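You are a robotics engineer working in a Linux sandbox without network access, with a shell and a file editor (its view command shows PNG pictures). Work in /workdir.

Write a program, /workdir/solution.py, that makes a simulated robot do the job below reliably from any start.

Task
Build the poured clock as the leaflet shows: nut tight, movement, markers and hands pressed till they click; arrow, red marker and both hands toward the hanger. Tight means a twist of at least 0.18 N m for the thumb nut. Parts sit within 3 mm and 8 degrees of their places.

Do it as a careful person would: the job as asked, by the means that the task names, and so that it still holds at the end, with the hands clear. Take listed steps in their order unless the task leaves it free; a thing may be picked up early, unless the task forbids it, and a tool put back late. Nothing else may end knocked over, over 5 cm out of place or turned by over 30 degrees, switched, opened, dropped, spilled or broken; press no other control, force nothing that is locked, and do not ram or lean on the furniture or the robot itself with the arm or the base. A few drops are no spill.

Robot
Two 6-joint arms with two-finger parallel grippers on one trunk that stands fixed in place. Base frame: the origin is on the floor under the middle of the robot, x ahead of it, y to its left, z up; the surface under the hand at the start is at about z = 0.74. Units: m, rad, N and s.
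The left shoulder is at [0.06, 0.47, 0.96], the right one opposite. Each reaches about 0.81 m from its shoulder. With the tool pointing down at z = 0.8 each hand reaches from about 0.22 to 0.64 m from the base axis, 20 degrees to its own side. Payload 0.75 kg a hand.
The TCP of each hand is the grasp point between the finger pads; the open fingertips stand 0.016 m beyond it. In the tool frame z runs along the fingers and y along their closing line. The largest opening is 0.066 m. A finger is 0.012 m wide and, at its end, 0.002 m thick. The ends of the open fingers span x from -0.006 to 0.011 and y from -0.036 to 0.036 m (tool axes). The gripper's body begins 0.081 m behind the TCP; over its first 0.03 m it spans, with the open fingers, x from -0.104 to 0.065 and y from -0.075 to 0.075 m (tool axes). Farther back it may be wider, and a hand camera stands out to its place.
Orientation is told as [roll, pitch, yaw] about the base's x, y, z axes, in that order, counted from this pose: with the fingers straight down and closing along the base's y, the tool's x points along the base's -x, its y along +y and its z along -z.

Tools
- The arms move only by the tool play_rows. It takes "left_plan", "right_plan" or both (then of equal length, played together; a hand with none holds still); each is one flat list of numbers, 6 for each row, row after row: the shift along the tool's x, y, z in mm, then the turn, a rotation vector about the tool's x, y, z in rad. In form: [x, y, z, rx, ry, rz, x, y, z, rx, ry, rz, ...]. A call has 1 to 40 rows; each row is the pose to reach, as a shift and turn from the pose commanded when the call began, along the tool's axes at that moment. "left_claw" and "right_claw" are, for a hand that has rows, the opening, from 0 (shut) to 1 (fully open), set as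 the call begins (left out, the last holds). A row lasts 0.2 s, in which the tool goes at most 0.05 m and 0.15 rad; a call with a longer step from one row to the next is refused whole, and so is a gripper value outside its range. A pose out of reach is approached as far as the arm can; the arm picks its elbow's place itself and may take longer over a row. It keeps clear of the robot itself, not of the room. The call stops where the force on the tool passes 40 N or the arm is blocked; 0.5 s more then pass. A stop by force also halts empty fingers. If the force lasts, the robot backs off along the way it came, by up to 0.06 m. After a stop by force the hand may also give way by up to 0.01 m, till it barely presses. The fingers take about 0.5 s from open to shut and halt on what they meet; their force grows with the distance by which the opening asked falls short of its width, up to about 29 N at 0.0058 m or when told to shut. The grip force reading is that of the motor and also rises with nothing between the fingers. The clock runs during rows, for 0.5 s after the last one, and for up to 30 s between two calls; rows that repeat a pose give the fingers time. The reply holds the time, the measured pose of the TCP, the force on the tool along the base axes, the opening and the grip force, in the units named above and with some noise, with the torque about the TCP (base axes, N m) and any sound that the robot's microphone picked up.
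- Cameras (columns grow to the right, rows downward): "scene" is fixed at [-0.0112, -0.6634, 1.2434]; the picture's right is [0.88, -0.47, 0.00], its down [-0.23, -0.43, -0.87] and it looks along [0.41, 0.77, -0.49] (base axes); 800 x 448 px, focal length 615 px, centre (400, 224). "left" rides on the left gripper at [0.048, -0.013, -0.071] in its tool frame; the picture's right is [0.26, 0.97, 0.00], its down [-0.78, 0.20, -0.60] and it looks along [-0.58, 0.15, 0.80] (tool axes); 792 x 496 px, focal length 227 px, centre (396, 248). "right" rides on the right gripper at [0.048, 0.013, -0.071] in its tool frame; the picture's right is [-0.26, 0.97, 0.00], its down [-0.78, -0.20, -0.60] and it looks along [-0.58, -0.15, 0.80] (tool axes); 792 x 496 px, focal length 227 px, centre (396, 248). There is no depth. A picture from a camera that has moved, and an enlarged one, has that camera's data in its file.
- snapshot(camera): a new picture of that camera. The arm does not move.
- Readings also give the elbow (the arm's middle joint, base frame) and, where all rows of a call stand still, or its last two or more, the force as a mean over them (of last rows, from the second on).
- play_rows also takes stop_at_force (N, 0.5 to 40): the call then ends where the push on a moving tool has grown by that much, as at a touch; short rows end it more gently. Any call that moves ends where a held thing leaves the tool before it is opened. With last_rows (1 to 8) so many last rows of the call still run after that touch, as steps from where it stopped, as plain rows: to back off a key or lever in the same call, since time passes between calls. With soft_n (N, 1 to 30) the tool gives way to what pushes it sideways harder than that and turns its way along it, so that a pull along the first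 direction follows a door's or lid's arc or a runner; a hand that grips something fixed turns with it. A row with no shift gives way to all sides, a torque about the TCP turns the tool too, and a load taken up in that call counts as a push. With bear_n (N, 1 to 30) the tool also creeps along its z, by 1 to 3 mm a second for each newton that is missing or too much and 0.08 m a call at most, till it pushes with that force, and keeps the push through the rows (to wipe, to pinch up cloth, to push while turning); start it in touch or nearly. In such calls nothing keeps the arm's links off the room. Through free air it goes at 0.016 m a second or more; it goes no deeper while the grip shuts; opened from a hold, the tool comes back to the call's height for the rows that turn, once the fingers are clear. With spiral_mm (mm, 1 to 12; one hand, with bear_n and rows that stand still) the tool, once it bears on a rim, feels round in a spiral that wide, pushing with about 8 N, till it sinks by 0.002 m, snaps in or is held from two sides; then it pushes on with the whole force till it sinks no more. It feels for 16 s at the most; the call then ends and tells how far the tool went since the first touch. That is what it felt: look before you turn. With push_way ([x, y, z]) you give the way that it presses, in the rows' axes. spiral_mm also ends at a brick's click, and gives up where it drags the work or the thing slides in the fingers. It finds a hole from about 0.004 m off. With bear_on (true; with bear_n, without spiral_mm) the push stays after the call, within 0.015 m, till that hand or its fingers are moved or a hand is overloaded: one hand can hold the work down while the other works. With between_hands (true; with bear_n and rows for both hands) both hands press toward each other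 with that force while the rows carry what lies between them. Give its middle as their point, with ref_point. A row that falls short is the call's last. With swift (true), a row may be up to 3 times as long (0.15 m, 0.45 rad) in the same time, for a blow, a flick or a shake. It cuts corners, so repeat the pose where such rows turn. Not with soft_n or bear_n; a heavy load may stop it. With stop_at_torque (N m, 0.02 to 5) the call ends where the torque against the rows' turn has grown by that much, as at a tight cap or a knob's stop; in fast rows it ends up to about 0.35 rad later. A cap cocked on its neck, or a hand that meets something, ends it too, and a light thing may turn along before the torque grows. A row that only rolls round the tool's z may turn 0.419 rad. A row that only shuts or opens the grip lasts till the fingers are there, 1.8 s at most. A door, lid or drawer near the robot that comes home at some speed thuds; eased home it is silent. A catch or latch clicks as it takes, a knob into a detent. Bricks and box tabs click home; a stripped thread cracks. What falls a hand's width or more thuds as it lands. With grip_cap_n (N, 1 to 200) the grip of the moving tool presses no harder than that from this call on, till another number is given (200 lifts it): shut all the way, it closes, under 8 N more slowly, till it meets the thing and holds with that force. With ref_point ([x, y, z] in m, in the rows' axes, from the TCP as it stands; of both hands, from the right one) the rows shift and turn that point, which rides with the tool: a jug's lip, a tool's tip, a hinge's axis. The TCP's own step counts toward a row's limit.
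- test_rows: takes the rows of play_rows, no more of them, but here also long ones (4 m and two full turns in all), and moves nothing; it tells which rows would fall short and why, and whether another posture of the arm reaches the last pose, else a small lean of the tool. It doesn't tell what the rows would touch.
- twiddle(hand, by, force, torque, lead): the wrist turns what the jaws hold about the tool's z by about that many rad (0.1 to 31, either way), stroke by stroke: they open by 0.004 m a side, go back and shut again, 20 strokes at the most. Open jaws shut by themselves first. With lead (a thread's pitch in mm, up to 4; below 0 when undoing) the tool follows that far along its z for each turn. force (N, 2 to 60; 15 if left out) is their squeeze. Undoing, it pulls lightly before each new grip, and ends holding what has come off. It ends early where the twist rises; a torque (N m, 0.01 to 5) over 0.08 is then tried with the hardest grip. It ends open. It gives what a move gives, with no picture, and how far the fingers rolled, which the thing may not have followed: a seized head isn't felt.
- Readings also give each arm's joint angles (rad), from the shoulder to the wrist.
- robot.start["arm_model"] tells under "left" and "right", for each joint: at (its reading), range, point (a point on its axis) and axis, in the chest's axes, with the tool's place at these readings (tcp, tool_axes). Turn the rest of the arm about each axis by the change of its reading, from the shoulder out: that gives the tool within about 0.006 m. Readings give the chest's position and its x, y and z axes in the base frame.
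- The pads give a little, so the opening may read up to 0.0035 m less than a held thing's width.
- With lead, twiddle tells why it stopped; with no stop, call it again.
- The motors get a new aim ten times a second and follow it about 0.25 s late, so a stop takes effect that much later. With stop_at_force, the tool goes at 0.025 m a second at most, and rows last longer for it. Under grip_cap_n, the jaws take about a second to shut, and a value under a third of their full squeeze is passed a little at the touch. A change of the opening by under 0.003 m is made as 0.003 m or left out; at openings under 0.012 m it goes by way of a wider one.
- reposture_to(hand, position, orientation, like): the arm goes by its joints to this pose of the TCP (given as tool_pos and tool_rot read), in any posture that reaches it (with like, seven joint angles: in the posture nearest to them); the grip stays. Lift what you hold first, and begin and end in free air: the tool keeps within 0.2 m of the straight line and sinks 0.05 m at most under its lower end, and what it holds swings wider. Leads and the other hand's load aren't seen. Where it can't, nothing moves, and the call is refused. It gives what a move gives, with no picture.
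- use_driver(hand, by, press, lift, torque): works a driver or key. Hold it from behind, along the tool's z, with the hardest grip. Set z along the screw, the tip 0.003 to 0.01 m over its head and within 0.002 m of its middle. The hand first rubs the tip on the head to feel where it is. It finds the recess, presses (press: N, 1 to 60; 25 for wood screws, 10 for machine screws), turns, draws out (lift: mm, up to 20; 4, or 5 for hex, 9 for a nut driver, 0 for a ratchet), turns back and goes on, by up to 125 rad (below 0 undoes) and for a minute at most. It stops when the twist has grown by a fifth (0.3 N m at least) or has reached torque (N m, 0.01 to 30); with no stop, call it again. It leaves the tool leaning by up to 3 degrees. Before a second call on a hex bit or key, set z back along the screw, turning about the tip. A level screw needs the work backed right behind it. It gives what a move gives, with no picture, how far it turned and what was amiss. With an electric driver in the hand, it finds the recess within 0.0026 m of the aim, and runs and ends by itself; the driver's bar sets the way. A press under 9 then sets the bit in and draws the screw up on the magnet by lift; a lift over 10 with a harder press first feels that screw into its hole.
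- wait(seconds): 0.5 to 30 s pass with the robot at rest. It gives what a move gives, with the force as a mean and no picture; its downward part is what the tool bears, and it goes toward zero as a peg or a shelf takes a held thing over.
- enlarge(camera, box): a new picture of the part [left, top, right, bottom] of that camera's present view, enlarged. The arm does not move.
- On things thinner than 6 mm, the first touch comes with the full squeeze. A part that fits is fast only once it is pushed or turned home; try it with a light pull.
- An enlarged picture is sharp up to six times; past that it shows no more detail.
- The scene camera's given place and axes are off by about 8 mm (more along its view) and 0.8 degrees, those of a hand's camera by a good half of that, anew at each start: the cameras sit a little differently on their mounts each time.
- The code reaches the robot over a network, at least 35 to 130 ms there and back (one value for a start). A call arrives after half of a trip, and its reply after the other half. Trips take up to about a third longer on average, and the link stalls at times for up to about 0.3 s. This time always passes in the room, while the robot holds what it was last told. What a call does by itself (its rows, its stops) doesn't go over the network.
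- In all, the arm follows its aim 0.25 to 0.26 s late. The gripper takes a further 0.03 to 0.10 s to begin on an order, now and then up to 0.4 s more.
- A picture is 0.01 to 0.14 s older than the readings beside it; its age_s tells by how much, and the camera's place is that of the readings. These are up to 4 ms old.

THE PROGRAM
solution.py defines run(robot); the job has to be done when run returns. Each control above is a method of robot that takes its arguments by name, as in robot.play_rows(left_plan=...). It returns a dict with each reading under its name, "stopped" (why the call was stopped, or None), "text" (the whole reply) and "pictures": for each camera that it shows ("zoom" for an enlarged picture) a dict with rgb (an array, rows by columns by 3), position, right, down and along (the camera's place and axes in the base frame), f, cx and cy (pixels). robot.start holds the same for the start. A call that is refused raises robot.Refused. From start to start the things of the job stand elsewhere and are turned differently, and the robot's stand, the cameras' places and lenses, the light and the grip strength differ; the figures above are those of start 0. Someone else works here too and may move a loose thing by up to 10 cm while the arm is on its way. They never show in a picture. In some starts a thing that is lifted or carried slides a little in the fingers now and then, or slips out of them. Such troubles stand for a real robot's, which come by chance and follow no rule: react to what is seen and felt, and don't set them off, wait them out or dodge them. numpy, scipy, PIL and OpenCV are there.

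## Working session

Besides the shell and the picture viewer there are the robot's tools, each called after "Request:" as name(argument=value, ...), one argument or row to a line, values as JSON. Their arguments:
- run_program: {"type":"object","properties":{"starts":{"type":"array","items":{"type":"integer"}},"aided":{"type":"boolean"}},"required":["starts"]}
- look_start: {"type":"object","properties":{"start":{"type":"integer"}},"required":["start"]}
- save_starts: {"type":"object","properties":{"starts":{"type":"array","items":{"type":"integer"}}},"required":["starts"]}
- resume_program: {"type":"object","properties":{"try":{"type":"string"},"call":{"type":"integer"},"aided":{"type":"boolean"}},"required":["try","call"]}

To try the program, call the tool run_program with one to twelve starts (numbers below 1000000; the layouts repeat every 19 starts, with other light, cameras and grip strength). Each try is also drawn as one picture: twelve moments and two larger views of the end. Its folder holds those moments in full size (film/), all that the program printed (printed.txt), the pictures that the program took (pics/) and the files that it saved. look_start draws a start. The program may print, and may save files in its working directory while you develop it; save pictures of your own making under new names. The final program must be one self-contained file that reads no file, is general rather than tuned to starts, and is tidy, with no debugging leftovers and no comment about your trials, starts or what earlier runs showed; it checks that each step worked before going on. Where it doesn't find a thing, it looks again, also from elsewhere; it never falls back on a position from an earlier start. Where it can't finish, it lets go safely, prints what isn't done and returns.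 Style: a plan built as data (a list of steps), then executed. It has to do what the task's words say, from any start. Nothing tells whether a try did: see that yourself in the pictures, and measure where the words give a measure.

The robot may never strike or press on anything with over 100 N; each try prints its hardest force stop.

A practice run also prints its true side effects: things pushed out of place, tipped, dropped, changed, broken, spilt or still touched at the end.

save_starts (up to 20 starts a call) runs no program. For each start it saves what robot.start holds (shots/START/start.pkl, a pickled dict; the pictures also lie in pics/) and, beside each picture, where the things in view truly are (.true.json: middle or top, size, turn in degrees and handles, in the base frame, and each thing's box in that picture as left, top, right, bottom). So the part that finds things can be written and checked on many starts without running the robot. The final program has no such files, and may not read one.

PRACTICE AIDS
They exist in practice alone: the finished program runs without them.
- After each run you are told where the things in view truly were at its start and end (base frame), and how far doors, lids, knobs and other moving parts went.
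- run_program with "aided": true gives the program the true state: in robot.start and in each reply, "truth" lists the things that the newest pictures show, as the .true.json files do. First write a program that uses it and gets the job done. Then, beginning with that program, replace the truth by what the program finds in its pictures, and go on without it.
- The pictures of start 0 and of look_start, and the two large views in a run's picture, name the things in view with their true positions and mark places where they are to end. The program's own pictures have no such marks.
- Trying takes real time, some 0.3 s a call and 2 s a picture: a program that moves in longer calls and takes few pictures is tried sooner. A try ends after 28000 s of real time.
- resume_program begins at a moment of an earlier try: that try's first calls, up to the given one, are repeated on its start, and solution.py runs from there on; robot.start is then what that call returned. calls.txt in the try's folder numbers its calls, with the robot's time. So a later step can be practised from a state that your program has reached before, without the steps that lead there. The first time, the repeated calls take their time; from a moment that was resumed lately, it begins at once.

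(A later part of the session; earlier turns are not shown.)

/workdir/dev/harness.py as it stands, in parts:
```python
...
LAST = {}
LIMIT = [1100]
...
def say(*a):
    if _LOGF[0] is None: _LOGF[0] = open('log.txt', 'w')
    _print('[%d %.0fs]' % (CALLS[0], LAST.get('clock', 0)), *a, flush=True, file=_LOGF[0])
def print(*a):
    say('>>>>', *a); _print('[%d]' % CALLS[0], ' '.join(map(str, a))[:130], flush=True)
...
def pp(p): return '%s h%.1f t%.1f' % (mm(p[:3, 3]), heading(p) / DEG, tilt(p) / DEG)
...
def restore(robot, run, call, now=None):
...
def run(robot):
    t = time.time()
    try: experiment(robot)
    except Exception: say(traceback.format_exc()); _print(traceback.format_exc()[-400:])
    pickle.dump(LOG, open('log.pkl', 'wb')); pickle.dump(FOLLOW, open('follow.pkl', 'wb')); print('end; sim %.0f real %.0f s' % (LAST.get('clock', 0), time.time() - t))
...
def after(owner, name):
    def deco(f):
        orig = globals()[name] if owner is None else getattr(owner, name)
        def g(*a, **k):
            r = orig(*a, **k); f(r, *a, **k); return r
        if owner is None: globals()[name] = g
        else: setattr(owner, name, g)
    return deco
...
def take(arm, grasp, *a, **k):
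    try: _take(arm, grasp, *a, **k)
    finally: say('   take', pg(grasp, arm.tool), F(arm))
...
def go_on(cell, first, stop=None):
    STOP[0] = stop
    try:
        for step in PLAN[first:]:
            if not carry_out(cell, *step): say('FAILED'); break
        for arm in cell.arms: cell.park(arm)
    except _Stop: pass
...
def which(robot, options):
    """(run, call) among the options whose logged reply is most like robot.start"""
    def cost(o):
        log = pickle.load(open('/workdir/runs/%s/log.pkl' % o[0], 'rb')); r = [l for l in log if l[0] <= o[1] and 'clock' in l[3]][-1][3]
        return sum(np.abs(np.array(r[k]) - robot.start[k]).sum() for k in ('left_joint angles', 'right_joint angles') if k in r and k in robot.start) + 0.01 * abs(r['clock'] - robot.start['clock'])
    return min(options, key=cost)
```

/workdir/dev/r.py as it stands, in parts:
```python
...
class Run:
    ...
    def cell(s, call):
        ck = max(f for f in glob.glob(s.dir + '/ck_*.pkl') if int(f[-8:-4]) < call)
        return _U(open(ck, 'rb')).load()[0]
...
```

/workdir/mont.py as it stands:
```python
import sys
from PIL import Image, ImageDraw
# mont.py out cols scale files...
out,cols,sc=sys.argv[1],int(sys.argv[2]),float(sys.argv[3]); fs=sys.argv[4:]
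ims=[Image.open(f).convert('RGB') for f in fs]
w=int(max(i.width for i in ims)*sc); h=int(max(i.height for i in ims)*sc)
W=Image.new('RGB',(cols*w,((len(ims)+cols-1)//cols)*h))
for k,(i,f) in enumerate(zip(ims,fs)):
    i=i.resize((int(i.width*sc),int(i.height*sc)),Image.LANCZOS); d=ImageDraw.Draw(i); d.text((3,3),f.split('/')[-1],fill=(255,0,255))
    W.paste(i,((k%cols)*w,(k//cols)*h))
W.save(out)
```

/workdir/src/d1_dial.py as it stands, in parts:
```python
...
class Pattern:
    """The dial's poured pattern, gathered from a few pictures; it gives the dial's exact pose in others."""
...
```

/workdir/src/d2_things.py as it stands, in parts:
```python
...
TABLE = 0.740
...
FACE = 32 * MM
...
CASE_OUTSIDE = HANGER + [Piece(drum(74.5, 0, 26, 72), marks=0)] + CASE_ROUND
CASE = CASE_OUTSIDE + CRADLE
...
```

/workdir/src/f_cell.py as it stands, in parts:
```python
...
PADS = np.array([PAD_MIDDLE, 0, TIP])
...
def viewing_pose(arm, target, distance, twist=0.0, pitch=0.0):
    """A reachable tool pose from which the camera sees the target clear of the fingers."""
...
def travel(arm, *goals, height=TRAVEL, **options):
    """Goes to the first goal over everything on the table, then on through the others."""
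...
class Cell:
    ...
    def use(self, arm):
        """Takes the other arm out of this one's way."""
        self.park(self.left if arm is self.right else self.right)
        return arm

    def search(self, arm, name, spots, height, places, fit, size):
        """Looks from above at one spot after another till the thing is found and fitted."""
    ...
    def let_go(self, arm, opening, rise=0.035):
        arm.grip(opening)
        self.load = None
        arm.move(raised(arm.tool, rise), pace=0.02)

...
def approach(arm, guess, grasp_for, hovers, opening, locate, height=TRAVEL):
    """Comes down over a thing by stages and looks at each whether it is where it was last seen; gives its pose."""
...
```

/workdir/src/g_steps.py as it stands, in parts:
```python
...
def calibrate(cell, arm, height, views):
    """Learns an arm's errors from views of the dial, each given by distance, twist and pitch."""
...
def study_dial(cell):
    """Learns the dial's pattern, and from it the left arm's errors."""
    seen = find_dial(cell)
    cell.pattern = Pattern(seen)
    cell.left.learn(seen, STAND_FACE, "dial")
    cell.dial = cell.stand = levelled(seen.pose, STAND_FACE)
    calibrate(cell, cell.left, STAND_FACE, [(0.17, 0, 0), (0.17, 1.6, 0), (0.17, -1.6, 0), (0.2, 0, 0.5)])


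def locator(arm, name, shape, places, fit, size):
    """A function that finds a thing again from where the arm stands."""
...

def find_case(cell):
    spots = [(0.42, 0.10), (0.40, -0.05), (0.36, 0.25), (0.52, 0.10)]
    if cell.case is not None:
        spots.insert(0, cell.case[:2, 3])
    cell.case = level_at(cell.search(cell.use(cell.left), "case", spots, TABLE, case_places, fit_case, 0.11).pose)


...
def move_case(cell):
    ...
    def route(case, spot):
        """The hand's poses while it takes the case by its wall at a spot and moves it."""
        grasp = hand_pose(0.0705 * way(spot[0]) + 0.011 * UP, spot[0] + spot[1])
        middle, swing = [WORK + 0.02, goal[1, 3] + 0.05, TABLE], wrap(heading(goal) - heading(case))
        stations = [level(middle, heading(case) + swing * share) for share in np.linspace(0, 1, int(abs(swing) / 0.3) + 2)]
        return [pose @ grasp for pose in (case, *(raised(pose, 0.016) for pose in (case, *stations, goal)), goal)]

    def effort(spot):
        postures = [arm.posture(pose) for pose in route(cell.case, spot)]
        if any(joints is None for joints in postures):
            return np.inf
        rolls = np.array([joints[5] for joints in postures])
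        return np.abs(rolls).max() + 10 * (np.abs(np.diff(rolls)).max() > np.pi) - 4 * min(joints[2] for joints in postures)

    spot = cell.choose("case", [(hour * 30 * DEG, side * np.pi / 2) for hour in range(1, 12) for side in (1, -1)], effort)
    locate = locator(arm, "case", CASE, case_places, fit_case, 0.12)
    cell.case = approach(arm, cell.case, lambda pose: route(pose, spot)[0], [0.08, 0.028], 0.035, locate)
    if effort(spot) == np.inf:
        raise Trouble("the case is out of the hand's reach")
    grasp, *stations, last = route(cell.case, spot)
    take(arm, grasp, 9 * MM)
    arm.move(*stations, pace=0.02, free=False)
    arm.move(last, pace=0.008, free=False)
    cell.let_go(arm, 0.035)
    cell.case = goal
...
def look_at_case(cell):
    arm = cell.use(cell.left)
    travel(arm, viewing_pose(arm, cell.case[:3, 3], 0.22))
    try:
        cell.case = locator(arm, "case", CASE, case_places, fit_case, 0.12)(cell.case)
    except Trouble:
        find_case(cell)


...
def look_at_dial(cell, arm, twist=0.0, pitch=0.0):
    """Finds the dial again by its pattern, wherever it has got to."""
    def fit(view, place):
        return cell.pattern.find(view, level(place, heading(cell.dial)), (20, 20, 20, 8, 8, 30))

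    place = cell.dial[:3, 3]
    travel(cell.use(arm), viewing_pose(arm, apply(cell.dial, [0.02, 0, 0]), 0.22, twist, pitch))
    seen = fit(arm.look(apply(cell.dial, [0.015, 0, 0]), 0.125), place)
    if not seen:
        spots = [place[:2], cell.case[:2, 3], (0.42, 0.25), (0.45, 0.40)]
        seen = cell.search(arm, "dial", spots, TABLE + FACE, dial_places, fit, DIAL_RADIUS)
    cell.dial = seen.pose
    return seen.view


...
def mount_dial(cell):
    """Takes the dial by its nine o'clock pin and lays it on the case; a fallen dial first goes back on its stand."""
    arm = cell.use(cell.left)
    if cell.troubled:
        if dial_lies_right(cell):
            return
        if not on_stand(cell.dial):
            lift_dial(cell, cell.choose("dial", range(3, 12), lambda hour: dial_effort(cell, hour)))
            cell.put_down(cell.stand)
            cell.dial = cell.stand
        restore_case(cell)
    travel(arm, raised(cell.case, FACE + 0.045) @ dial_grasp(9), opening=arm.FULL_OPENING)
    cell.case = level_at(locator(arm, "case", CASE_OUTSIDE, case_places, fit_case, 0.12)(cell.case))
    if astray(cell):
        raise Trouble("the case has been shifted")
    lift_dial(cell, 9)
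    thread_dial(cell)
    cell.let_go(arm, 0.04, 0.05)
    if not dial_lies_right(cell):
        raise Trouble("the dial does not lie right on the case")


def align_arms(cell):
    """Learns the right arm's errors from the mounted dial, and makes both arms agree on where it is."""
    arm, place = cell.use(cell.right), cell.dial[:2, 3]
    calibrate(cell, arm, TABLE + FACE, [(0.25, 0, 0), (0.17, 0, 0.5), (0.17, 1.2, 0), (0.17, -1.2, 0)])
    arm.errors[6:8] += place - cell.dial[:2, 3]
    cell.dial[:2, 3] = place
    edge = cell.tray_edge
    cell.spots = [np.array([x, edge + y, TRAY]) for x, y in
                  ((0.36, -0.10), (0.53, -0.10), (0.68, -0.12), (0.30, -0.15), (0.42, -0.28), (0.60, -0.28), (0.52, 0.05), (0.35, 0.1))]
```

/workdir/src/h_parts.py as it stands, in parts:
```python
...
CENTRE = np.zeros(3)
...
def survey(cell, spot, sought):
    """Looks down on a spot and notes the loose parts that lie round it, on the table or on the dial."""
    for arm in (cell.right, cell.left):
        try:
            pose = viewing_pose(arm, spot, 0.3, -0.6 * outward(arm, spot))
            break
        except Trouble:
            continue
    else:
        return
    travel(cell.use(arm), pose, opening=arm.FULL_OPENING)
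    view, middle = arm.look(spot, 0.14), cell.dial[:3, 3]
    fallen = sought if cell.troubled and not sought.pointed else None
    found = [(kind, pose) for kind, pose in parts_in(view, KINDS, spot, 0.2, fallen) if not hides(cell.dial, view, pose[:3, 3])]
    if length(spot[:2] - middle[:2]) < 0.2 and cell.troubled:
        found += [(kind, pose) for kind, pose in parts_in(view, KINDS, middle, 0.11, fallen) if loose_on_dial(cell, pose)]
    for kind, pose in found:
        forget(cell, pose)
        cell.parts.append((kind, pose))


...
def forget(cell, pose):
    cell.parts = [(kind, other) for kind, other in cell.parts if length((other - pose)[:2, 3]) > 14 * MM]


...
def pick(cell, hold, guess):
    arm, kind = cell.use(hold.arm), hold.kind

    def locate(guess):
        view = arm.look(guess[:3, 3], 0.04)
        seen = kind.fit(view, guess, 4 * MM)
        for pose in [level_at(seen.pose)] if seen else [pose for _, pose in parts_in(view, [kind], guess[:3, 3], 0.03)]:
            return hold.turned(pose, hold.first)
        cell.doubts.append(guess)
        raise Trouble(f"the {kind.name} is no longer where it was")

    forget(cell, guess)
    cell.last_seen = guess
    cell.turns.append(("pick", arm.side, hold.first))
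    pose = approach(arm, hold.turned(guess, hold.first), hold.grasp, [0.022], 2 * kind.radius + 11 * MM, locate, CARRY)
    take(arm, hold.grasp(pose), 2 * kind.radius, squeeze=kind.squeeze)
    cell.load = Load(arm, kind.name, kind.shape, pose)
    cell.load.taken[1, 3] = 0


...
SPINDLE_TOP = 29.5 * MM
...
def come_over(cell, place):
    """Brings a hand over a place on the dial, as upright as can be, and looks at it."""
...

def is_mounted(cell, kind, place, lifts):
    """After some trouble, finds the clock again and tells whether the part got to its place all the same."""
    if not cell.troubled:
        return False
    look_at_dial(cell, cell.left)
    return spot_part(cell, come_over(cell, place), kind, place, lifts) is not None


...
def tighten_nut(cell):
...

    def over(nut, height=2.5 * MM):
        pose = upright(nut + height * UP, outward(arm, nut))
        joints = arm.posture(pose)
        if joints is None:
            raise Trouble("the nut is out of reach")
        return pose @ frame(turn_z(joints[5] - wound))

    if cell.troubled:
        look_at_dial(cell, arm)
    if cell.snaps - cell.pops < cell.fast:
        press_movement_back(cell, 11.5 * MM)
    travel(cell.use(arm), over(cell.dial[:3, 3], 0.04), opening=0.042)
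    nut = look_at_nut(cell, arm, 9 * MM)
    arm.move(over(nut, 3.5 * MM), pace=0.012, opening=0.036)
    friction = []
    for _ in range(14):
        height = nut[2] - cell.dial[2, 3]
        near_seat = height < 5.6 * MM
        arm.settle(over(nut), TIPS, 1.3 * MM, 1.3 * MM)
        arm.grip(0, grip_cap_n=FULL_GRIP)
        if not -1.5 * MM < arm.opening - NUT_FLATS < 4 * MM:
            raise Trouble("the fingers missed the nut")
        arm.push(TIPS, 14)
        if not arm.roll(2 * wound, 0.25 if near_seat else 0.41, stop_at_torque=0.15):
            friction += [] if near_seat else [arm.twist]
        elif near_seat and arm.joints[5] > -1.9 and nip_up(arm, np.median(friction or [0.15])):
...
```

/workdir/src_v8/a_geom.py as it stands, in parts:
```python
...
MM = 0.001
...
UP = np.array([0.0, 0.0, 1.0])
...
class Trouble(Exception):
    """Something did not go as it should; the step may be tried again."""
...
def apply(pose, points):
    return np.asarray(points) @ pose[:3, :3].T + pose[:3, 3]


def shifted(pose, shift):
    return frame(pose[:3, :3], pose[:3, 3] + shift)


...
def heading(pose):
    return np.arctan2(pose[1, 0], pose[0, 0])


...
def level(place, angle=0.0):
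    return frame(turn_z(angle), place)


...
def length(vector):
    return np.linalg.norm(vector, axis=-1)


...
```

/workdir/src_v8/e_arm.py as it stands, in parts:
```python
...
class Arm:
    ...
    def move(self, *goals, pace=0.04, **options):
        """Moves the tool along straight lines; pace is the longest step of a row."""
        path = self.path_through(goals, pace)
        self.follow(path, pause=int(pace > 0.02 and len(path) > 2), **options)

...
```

Request:
resume_program(
  try="042_start52",
  call=58,
  aided=true,
)

```text
start 52: the program ran to its end; ended at 180 s after 80 calls; force stops 0; side effects: none; picture: runs/051_start52/film.png
truly, at the start (base frame, m): clock case middle [0.437, 0.128, 0.753], turned -14.0 degrees; poured dial middle [0.507, 0.392, 0.792], turned -101.0 degrees; rubber washer middle [0.499, -0.067, 0.754], turned 88.0 degrees; clock movement middle [0.352, 0.421, 0.771], turned -101.0 degrees; thumb nut middle [0.583, -0.077, 0.748], turned -41.0 degrees; twelve marker middle [0.341, -0.162, 0.75], turned 88.0 degrees; hour marker middle [0.389, -0.216, 0.75], turned 88.0 degrees; hour marker middle [0.344, -0.058, 0.75], turned 88.0 degrees; quarter marker middle [0.392, -0.112, 0.75], turned 88.0 degrees; hour marker middle [0.441, -0.166, 0.75], turned 88.0 degrees; hour marker middle [0.339, -0.214, 0.75], turned 88.0 degrees; quarter marker middle [0.444, -0.062, 0.75], turned 88.0 degrees; hour marker middle [0.342, -0.11, 0.75], turned 88.0 degrees; hour marker middle [0.391, -0.164, 0.75], turned 88.0 degrees; quarter marker middle [0.439, -0.218, 0.75], turned 88.0 degrees; hour marker middle [0.394, -0.06, 0.75], turned 88.0 degrees
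truly, at the end (base frame, m): clock case middle [0.356, 0.109, 0.753], turned -61.0 degrees; poured dial middle [0.335, 0.097, 0.77], turned -61.0 degrees; rubber washer middle [0.499, -0.067, 0.754], turned 88.0 degrees; clock movement middle [0.331, 0.095, 0.775], turned -61.0 degrees; thumb nut middle [0.583, -0.077, 0.748], turned -41.0 degrees; twelve marker middle [0.341, -0.162, 0.75], turned 88.0 degrees; hour marker middle [0.389, -0.216, 0.75], turned 88.0 degrees; hour marker middle [0.344, -0.058, 0.75], turned 88.0 degrees; quarter marker middle [0.392, -0.112, 0.75], turned 88.0 degrees; hour marker middle [0.441, -0.166, 0.75], turned 88.0 degrees; hour marker middle [0.339, -0.214, 0.75], turned 88.0 degrees; quarter marker middle [0.444, -0.062, 0.75], turned 88.0 degrees; hour marker middle [0.342, -0.11, 0.75], turned 88.0 degrees; hour marker middle [0.391, -0.164, 0.75], turned 88.0 degrees; quarter marker middle [0.439, -0.218, 0.75], turned 88.0 degrees; hour marker middle [0.394, -0.06, 0.75], turned 88.0 degrees
[80] lay the dial on the case: the case has been shifted
[92] lay the dial on the case: the case is no longer where it was
[133] lay the dial on the case: stopped in row 3 (left hand): the held thing left the tool; the commanded pose is now the measured one
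[138] end; sim 180 real 184 s
```

Request:
resume_program(
  try="042_start54",
  call=36,
  aided=true,
)

```text
start 54: the program ran to its end; ended at 183 s after 100 calls; force stops 0; side effects: none; picture: runs/052_start54/film.png
truly, at the start (base frame, m): clock case middle [0.393, 0.017, 0.753], turned -83.0 degrees; poured dial middle [0.466, 0.374, 0.792], turned -95.0 degrees; rubber washer middle [0.447, -0.14, 0.754], turned 90.0 degrees; clock movement middle [0.309, 0.389, 0.771], turned -95.0 degrees; thumb nut middle [0.575, -0.115, 0.744], turned 90.0 degrees; twelve marker middle [0.292, -0.241, 0.75], turned 90.0 degrees; hour marker middle [0.342, -0.293, 0.75], turned 90.0 degrees; hour marker middle [0.292, -0.137, 0.75], turned 90.0 degrees; quarter marker middle [0.342, -0.189, 0.75], turned 90.0 degrees; hour marker middle [0.392, -0.241, 0.75], turned 90.0 degrees; hour marker middle [0.292, -0.293, 0.75], turned 90.0 degrees; quarter marker middle [0.392, -0.137, 0.75], turned 90.0 degrees; hour marker middle [0.292, -0.189, 0.75], turned 90.0 degrees; hour marker middle [0.342, -0.241, 0.75], turned 90.0 degrees; quarter marker middle [0.392, -0.293, 0.75], turned 90.0 degrees; hour marker middle [0.342, -0.137, 0.75], turned 90.0 degrees
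truly, at the end (base frame, m): clock case middle [0.351, 0.021, 0.753], turned -74.0 degrees; poured dial middle [0.328, 0.014, 0.77], turned -73.0 degrees; rubber washer middle [0.447, -0.14, 0.754], turned 90.0 degrees; clock movement middle [0.323, 0.014, 0.775], turned -74.0 degrees; thumb nut middle [0.575, -0.115, 0.744], turned 90.0 degrees; twelve marker middle [0.292, -0.241, 0.75], turned 90.0 degrees; hour marker middle [0.342, -0.293, 0.75], turned 90.0 degrees; hour marker middle [0.292, -0.137, 0.75], turned 90.0 degrees; quarter marker middle [0.342, -0.189, 0.75], turned 90.0 degrees; hour marker middle [0.392, -0.241, 0.75], turned 90.0 degrees; hour marker middle [0.292, -0.293, 0.75], turned 90.0 degrees; quarter marker middle [0.392, -0.137, 0.75], turned 90.0 degrees; hour marker middle [0.292, -0.189, 0.75], turned 90.0 degrees; hour marker middle [0.342, -0.241, 0.75], turned 90.0 degrees; quarter marker middle [0.392, -0.293, 0.75], turned 90.0 degrees; hour marker middle [0.342, -0.137, 0.75], turned 90.0 degrees
[63] press the movement into the case: the case is no longer where it was
[136] end; sim 183 real 234 s
```

```bash
cd /workdir && grep -E '^\[(7[0-9]|8[0-9]|9[0-9]|10[0-9]|12[5-9]|13[0-9]) ' runs/051_start52/log.txt | cut -c1-170; cat > dev/t.py <<'EOF'
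exec(open('/workdir/dev/r.py').read())
import subprocess
R = Run('051_start52'); print(sorted(R.pics))
subprocess.run(['python3', 'mont.py', 'pics/m.png', '3', '0.6'] + [R.pics[c][0] for c in R.pics if 86 <= c <= 100])
EOF
python3 dev/t.py
```

```text
[76 102s]    fit_case [279.3  83.2 737.4] h65.2 t0.8 q0.76 n234 | true clock case [0.292, 0.11] h66 t0 z[0.74, 0.766]
[76 102s] INJECTED SHIFT [279.3  83.2 737.4] h65.2 t0.0
[76 102s] ==== STEP 4 lay the dial on the case
[80 106s]    fit_case [279.9  83.3 738. ] h65.1 t0.6 q0.70 n123 | true clock case [0.292, 0.11] h66 t0 z[0.74, 0.766]
[80 106s] >>>> lay the dial on the case: the case has been shifted
[82 108s]    recovered
[84 111s]     dial [509.7 380.2 794.6] h-11.6 t0.1 | [ 0.2 -0.4  0.1] mm [ 0.1 -0.   0.1] deg n458
[84 111s]    checked dial False [229.8 296.8  24.6] mm [  0.1   0.  -76.8] deg [([0.507, 0.392, 0.792], -101.0, 0, [0.784, 0.801], [0.2, 0.2, 0.017])] [([0.292, 0.11, 0.7
[86 115s]    chose case (1.0471975511965976, -1.5707963267948966)
[92 120s]    fit_case None None
[92 120s] >>>> lay the dial on the case: the case is no longer where it was
[94 124s]    recovered
[96 126s]     dial [509.4 380.1 794.6] h-11.6 t0.0 | [-0.3 -0.1 -0.1] mm [ 0.  -0.   0.1] deg n452
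[96 126s]    checked dial False [229.8 297.3  25.1] mm [  0.    0.  -76.7] deg [([0.507, 0.392, 0.792], -101.0, 0, [0.784, 0.801], [0.2, 0.2, 0.017])] [([0.292, 0.11, 0.7
[98 130s]    chose case (0.5235987755982988, -1.5707963267948966)
[104 135s]    fit_case [279.9  83.8 738.2] h65.2 t0.7 q0.66 n119 | true clock case [0.292, 0.11] h66 t0 z[0.74, 0.766]
[104 135s]    located [279.9  83.8 738.2] h65.2 t0.0 moved [0.3 0.3 0.6] | true clock movement [0.281, 0.084] h66 t0 z[0.748, 0.802]
[107 139s]    take [ 0.7 -1.7 -0.5] mm [ 0.2 -0.  -0.1] deg F[0.3, 0.1, 0.4] w8.8
[125 162s]     dial [512.3 381.5 837.5] h-12.0 t4.2 | [0.3 0.2 5.9] mm [-4.5  0.8 -0.1] deg n201
[125 162s]       dial to seat [176.5 295.   67.7] mm [ -4.1  -1.3 -40.2] deg
[127 166s]     dial [334.6  90.5 812.1] h28.0 t0.5 | [-0.3 -0.2 -0. ] mm [-0.3  0.4 -0.2] deg n210
[127 166s]       dial to seat [-1.2  4.1 42.3] mm [ 0.   0.5 -0.2] deg
[130 169s]     dial [334.5  88.  796.2] h28.2 t1.0 | [0.1 0.  1.1] mm [-0.7 -0.4  0.1] deg n207
[130 169s]       dial to seat [-1.4  1.6 26.4] mm [-0.8  0.7  0.1] deg
[132 171s]     dial [336.5  86.9 786.1] h28.1 t0.9 | [-0.1 -0.1  1.2] mm [-1.  -0.1 -0.1] deg n191
[132 171s]       dial to seat [ 0.7  0.4 16.4] mm [-0.9  0.3 -0.1] deg
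[133 173s]    !! play_rows None stopped in row 3 (left hand): the held thing left the tool; the commanded pose is now the measured one
[133 173s] >>>> lay the dial on the case: stopped in row 3 (left hand): the held thing left the tool; the commanded pose is now the measured one
[136 176s]    recovered
[138 180s]     dial [331.7  89.5 769.9] h27.8 t0.3 | [ -4.8   2.7 -16.3] mm [ 0.3 -0.1 -0.3] deg n464
[138 180s]    checked dial True [0.  0.  0.1] mm [ 0.3 -0.1 -0.3] deg [([0.335, 0.097, 0.77], -61.0, 0, [0.761, 0.778], [0.2, 0.2, 0.017])] [([0.356, 0.109, 0.753], -61.0
[138 180s] >>>> end; sim 180 real 184 s
[60, 61, 62, 64, 74, 75, 76, 78, 79, 80, 84, 86, 88, 90, 91, 92, 96, 98, 100, 102, 103, 104, 113, 115, 117, 119, 125, 127, 130, 132, 138]
```

View /workdir/pics/m.png

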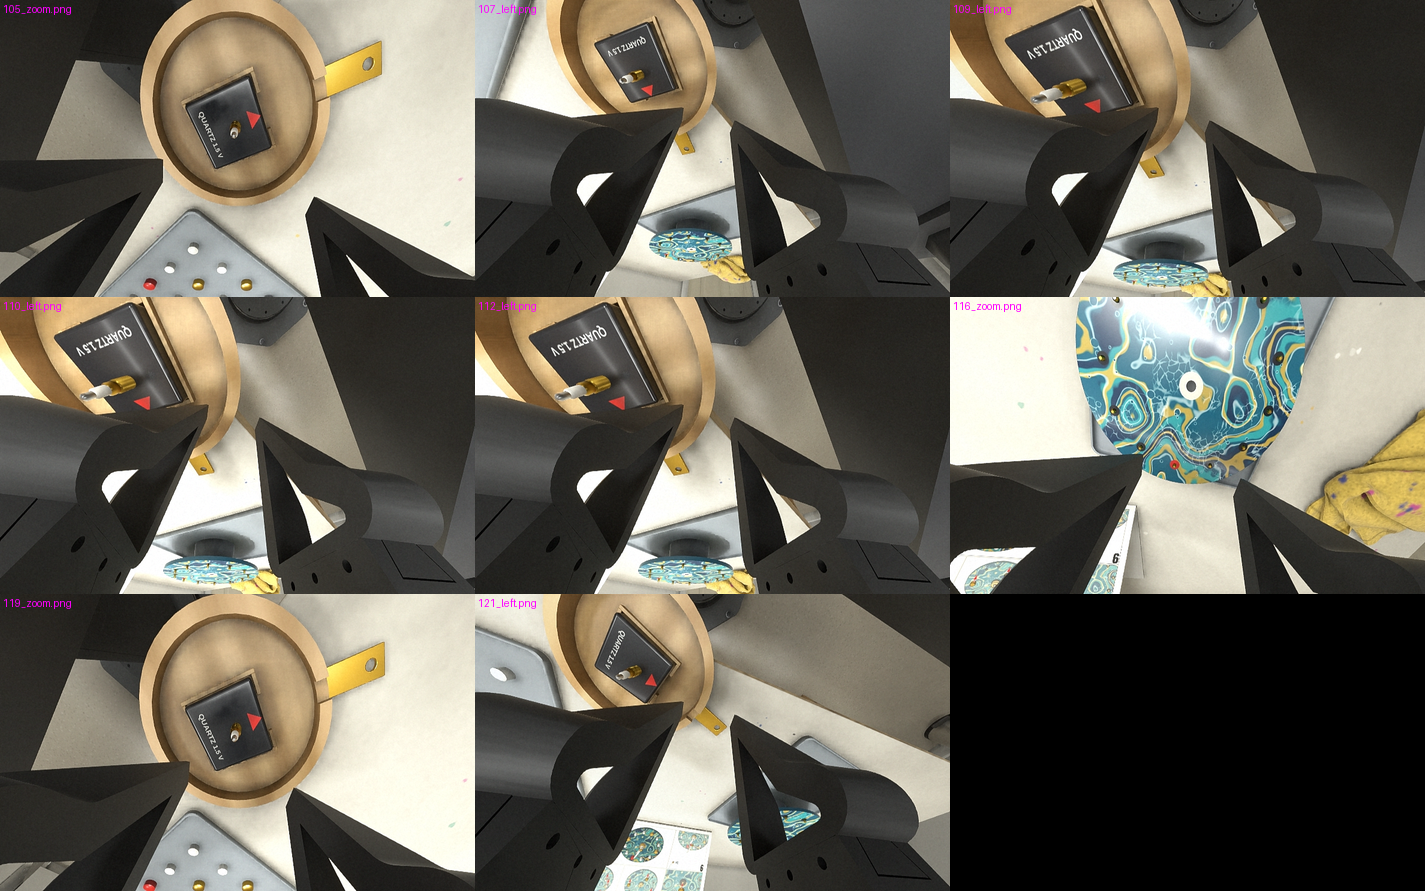

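```bash
cd /workdir && python3 - <<'EOF'
import glob, re
for f in sorted(glob.glob('runs/04[2]_start*/log.txt') + glob.glob('runs/037_start*/log.txt')):
    t = open(f).read()
    m = re.search(r'STEP 5 .*?STEP 6', t, re.S)
    if not m: continue
    before = re.findall(r'dial \[([^\]]*)\]', t[:m.start()])[-1]; after = re.findall(r'dial \[([^\]]*)\]', m.group(0))
    b = [float(v) for v in before.split()]; a = [float(v) for v in after[-1].split()]
    print(f[5:16], '%.1f %.1f' % (b[0] - a[0], b[1] - a[1]), end=' | ')
EOF
python3 - <<'EOF'
def sub(path, a, b, n=1):
    s = open(path).read(); assert s.count(a) == n, (path, s.count(a), a[:60]); open(path, 'w').write(s.replace(a, b))
G, H = '/workdir/src/g_steps.py', '/workdir/src/h_parts.py'
sub(G, '''def find_case(cell):''', '''def case_locator(cell):
    """The case's cradle is looked for only while no movement hides it."""
    return locator(cell.left, "case", CASE_OUTSIDE if cell.fast else CASE, case_places, fit_case, 0.12)


def find_case(cell):''')
sub(G, '''    locate = locator(arm, "case", CASE, case_places, fit_case, 0.12)
    cell.case = approach(arm, cell.case, lambda pose: route(pose, spot)[0], [0.08, 0.028], 0.035, locate)''',
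 '''    cell.case = approach(arm, cell.case, lambda pose: route(pose, spot)[0], [0.08, 0.028], 0.035, case_locator(cell))''')
sub(G, '''locator(arm, "case", CASE, case_places, fit_case, 0.12)(cell.case)''', '''case_locator(cell)(cell.case)''')
sub(G, '''locator(arm, "case", CASE_OUTSIDE, case_places, fit_case, 0.12)(cell.case)''', '''case_locator(cell)(cell.case)''')
sub(G, '''    arm, place = cell.use(cell.right), cell.dial[:2, 3]
    calibrate(cell, arm, TABLE + FACE, [(0.25, 0, 0), (0.17, 0, 0.5), (0.17, 1.2, 0), (0.17, -1.2, 0)])
    arm.errors[6:8] += place - cell.dial[:2, 3]
    cell.dial[:2, 3] = place
''', '''    if cell.troubled:
        look_at_dial(cell, cell.left)
    arm, place = cell.use(cell.right), cell.dial[:2, 3]
    arm.sightings.clear()
    calibrate(cell, arm, TABLE + FACE, [(0.25, 0, 0), (0.17, 0, 0.5), (0.17, 1.2, 0), (0.17, -1.2, 0)])
    shift = place - cell.dial[:2, 3]
    look_at_dial(cell, cell.left)
    if length(cell.dial[:2, 3] - place) > 5 * MM:
        raise Trouble("the clock does not stay in its place")
    arm.errors[6:8] += shift
''')
sub(H, '''    take(arm, hold.grasp(pose), 2 * kind.radius, squeeze=kind.squeeze)
''', '''    forget(cell, pose)
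    take(arm, hold.grasp(pose), 2 * kind.radius, squeeze=kind.squeeze)
''')
sub(H, '''def is_mounted(cell, kind, place, lifts):
    """After some trouble, finds the clock again and tells whether the part got to its place all the same."""
    if not cell.troubled:
        return False
    look_at_dial(cell, cell.left)
''', '''def restore_clock(cell):
    """Finds the clock again, and drags it back by its spindle if it has been shifted."""
    look_at_dial(cell, cell.left)
    if length((cell.work - cell.dial)[:2, 3]) > 0.035:
        arm = come_over(cell, CENTRE).arm
        grasp = shifted(arm.tool, apply(cell.dial, (SPINDLE_TOP - 5 * MM) * UP) - apply(arm.tool, PADS))
        take(arm, grasp, 3.5 * MM)
        arm.move(shifted(grasp, (cell.work - cell.dial)[:3, 3] * [1, 1, 0]), pace=0.008, free=False)
        cell.let_go(arm, 0.03)
        cell.dial = level([*cell.work[:2, 3], cell.dial[2, 3]], heading(cell.dial))
        look_at_dial(cell, cell.left)


def is_mounted(cell, kind, place, lifts):
    """After some trouble, tells whether the part got to its place all the same."""
    if not cell.troubled:
        return False
    restore_clock(cell)
''')
sub(H, '''        look_at_dial(cell, arm)
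    if cell.snaps''', '''        restore_clock(cell)
    if cell.snaps''')
EOF
grep -n "look_at_dial" src/*.py
```

```text
037_start40 -4.8 -4.1 | 037_start41 22.1 -4.5 | 037_start42 -6.4 -14.1 | 037_start43 7.3 1.8 | 037_start45 8.1 13.9 | 037_start46 -2.2 10.4 | 037_start47 12.2 -9.6 | 037_start48 10.2 11.1 | 037_start49 -2.2 1.6 | 037_start50 -2.8 3.0 | 037_start51 4.1 -7.1 | 042_start52 11.9 -15.8 | 042_start53 4.0 7.9 | 042_start54 -5.4 4.1 | 042_start55 -16.9 6.6 | 042_start56 -10.3 10.5 | 042_start57 -25.5 3.4 | 042_start58 16.6 -7.5 | 042_start59 -4.6 -4.0 | 042_start60 21.4 -4.6 | 042_start61 -6.6 -14.0 | 042_start62 8.2 1.5 | 042_start63 4.9 -18.4 | src/g_steps.py:203:def look_at_dial(cell, arm, twist=0.0, pitch=0.0):
src/g_steps.py:220:    view = look_at_dial(cell, cell.left)
src/g_steps.py:325:        look_at_dial(cell, cell.left)
src/g_steps.py:330:    look_at_dial(cell, cell.left)
src/h_parts.py:334:    look_at_dial(cell, cell.left)
src/h_parts.py:342:        look_at_dial(cell, cell.left)
src/h_parts.py:488:        view = look_at_dial(cell, cell.left, twist, pitch)
```

```bash
cd /workdir && python3 - <<'EOF'
def sub(path, a, b, n=1):
    s = open(path).read(); assert s.count(a) == n, (path, s.count(a), a[:60]); open(path, 'w').write(s.replace(a, b))
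G, H = '/workdir/src/g_steps.py', '/workdir/src/h_parts.py'
sub(G, "            arm.sightings.clear()\n            raise", "            raise")
sub(G, "    cell.pattern = Pattern(seen)\n", "    cell.pattern = Pattern(seen)\n    cell.left.sightings.clear()\n")
sub(G, "def look_at_dial(cell, arm, twist=0.0, pitch=0.0):", "def look_at_dial(cell, twist=0.0, pitch=0.0):")
sub(G, """    place = cell.dial[:3, 3]
    travel(cell.use(arm), viewing_pose(arm, apply(cell.dial""", """    arm, place = cell.use(cell.left), cell.dial[:3, 3]
    travel(arm, viewing_pose(arm, apply(cell.dial""")
sub(G, "look_at_dial(cell, cell.left)", "look_at_dial(cell)", 3)
sub(H, "look_at_dial(cell, cell.left)", "look_at_dial(cell)", 2)
sub(H, "look_at_dial(cell, cell.left, twist, pitch)", "look_at_dial(cell, twist, pitch)")
EOF
grep STEP runs/042_start55/log.txt | sed -n '6,9p' | tr '\n' ' '; grep STEP runs/042_start54/log.txt | sed -n '22,23p'
cat > dev/x.py <<'EOF'
def experiment(robot):
    LIMIT[0] = 1200
    run, call = which(robot, [('042_start52', 225), ('042_start53', 327), ('042_start55', int(__import__('re').search(r'\[(\d+) \d+s\] ==== STEP 5', open('/workdir/runs/042_start55/log.txt').read()).group(1)))])
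    cell = restore(robot, run, call); k = int(run[-2:]); first = LAST['name']; LAST['cell'] = cell; cell.doubts = []
    work, dial = cell.work, cell.dial.copy()
    cell.work = shifted(work, {52: (-0.065, 0.04, 0), 53: (0.09, 0.04, 0), 55: (0.03, 0.08, 0)}[k])
    arms = cell.arms; cell.arms = [cell.left]; restore_clock(cell); cell.arms = arms; say('INJECTED SHIFT', pp(cell.dial))
    cell.work, cell.dial = work, dial
    go_on(cell, first, first + {52: 3, 53: 2, 55: 3}[k])
EOF
./build.sh dev/x.py
```

```text
[85 107s] ==== STEP 5 bring the arms into line [94 126s] ==== STEP 6 slip on the washer [111 149s] ==== STEP 7 slip on the thumb nut [134 177s] ==== STEP 8 tighten the thumb nut [511 654s] ==== STEP 21 press on the hour hand
[529 676s] ==== STEP 22 press on the minute hand
2539 solution.py
```

Request:
resume_program(
  try="042_start52",
  call=225,
  aided=true,
)

```text
start 52: the program ran to its end; ended at 830 s after 500 calls; force stops 0; side effects: none; picture: runs/053_start52/film.png
truly, at the start (base frame, m): clock case middle [0.437, 0.128, 0.753], turned -14.0 degrees; poured dial middle [0.507, 0.392, 0.792], turned -101.0 degrees; rubber washer middle [0.499, -0.067, 0.754], turned 88.0 degrees; clock movement middle [0.352, 0.421, 0.771], turned -101.0 degrees; thumb nut middle [0.583, -0.077, 0.748], turned -41.0 degrees; twelve marker middle [0.341, -0.162, 0.75], turned 88.0 degrees; hour marker middle [0.389, -0.216, 0.75], turned 88.0 degrees; hour marker middle [0.344, -0.058, 0.75], turned 88.0 degrees; quarter marker middle [0.392, -0.112, 0.75], turned 88.0 degrees; hour marker middle [0.441, -0.166, 0.75], turned 88.0 degrees; hour marker middle [0.339, -0.214, 0.75], turned 88.0 degrees; quarter marker middle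 [0.444, -0.062, 0.75], turned 88.0 degrees; hour marker middle [0.342, -0.11, 0.75], turned 88.0 degrees; hour marker middle [0.391, -0.164, 0.75], turned 88.0 degrees; quarter marker middle [0.439, -0.218, 0.75], turned 88.0 degrees; hour marker middle [0.394, -0.06, 0.75], turned 88.0 degrees
truly, at the end (base frame, m): clock case middle [0.354, 0.097, 0.753], turned -70.0 degrees; poured dial middle [0.332, 0.088, 0.77], turned -70.0 degrees; rubber washer middle [0.332, 0.09, 0.774], turned 77.0 degrees; clock movement middle [0.327, 0.087, 0.775], turned -70.0 degrees; thumb nut middle [0.332, 0.089, 0.78], turned -59.0 degrees; twelve marker middle [0.405, 0.115, 0.778], turned 46.0 degrees; hour marker middle [0.389, -0.216, 0.75], turned 88.0 degrees; hour marker middle [0.344, -0.059, 0.75], turned 88.0 degrees; quarter marker middle [0.258, 0.062, 0.778], turned 176.0 degrees; hour marker middle [0.44, -0.166, 0.75], turned 88.0 degrees; hour marker middle [0.339, -0.215, 0.75], turned 88.0 degrees; hour marker middle [0.342, -0.111, 0.75], turned 88.0 degrees; hour marker middle [0.391, -0.164, 0.75], turned 88.0 degrees; quarter marker middle [0.439, -0.218, 0.75], turned 88.0 degrees; hour marker middle [0.394, -0.06, 0.75], turned 88.0 degrees; hour marker middle [0.442, -0.114, 0.75], turned 88.0 degrees
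[678] press on the brass marker at 6: the brass marker does not find its seat
[725] end; sim 830 real 969 s
```

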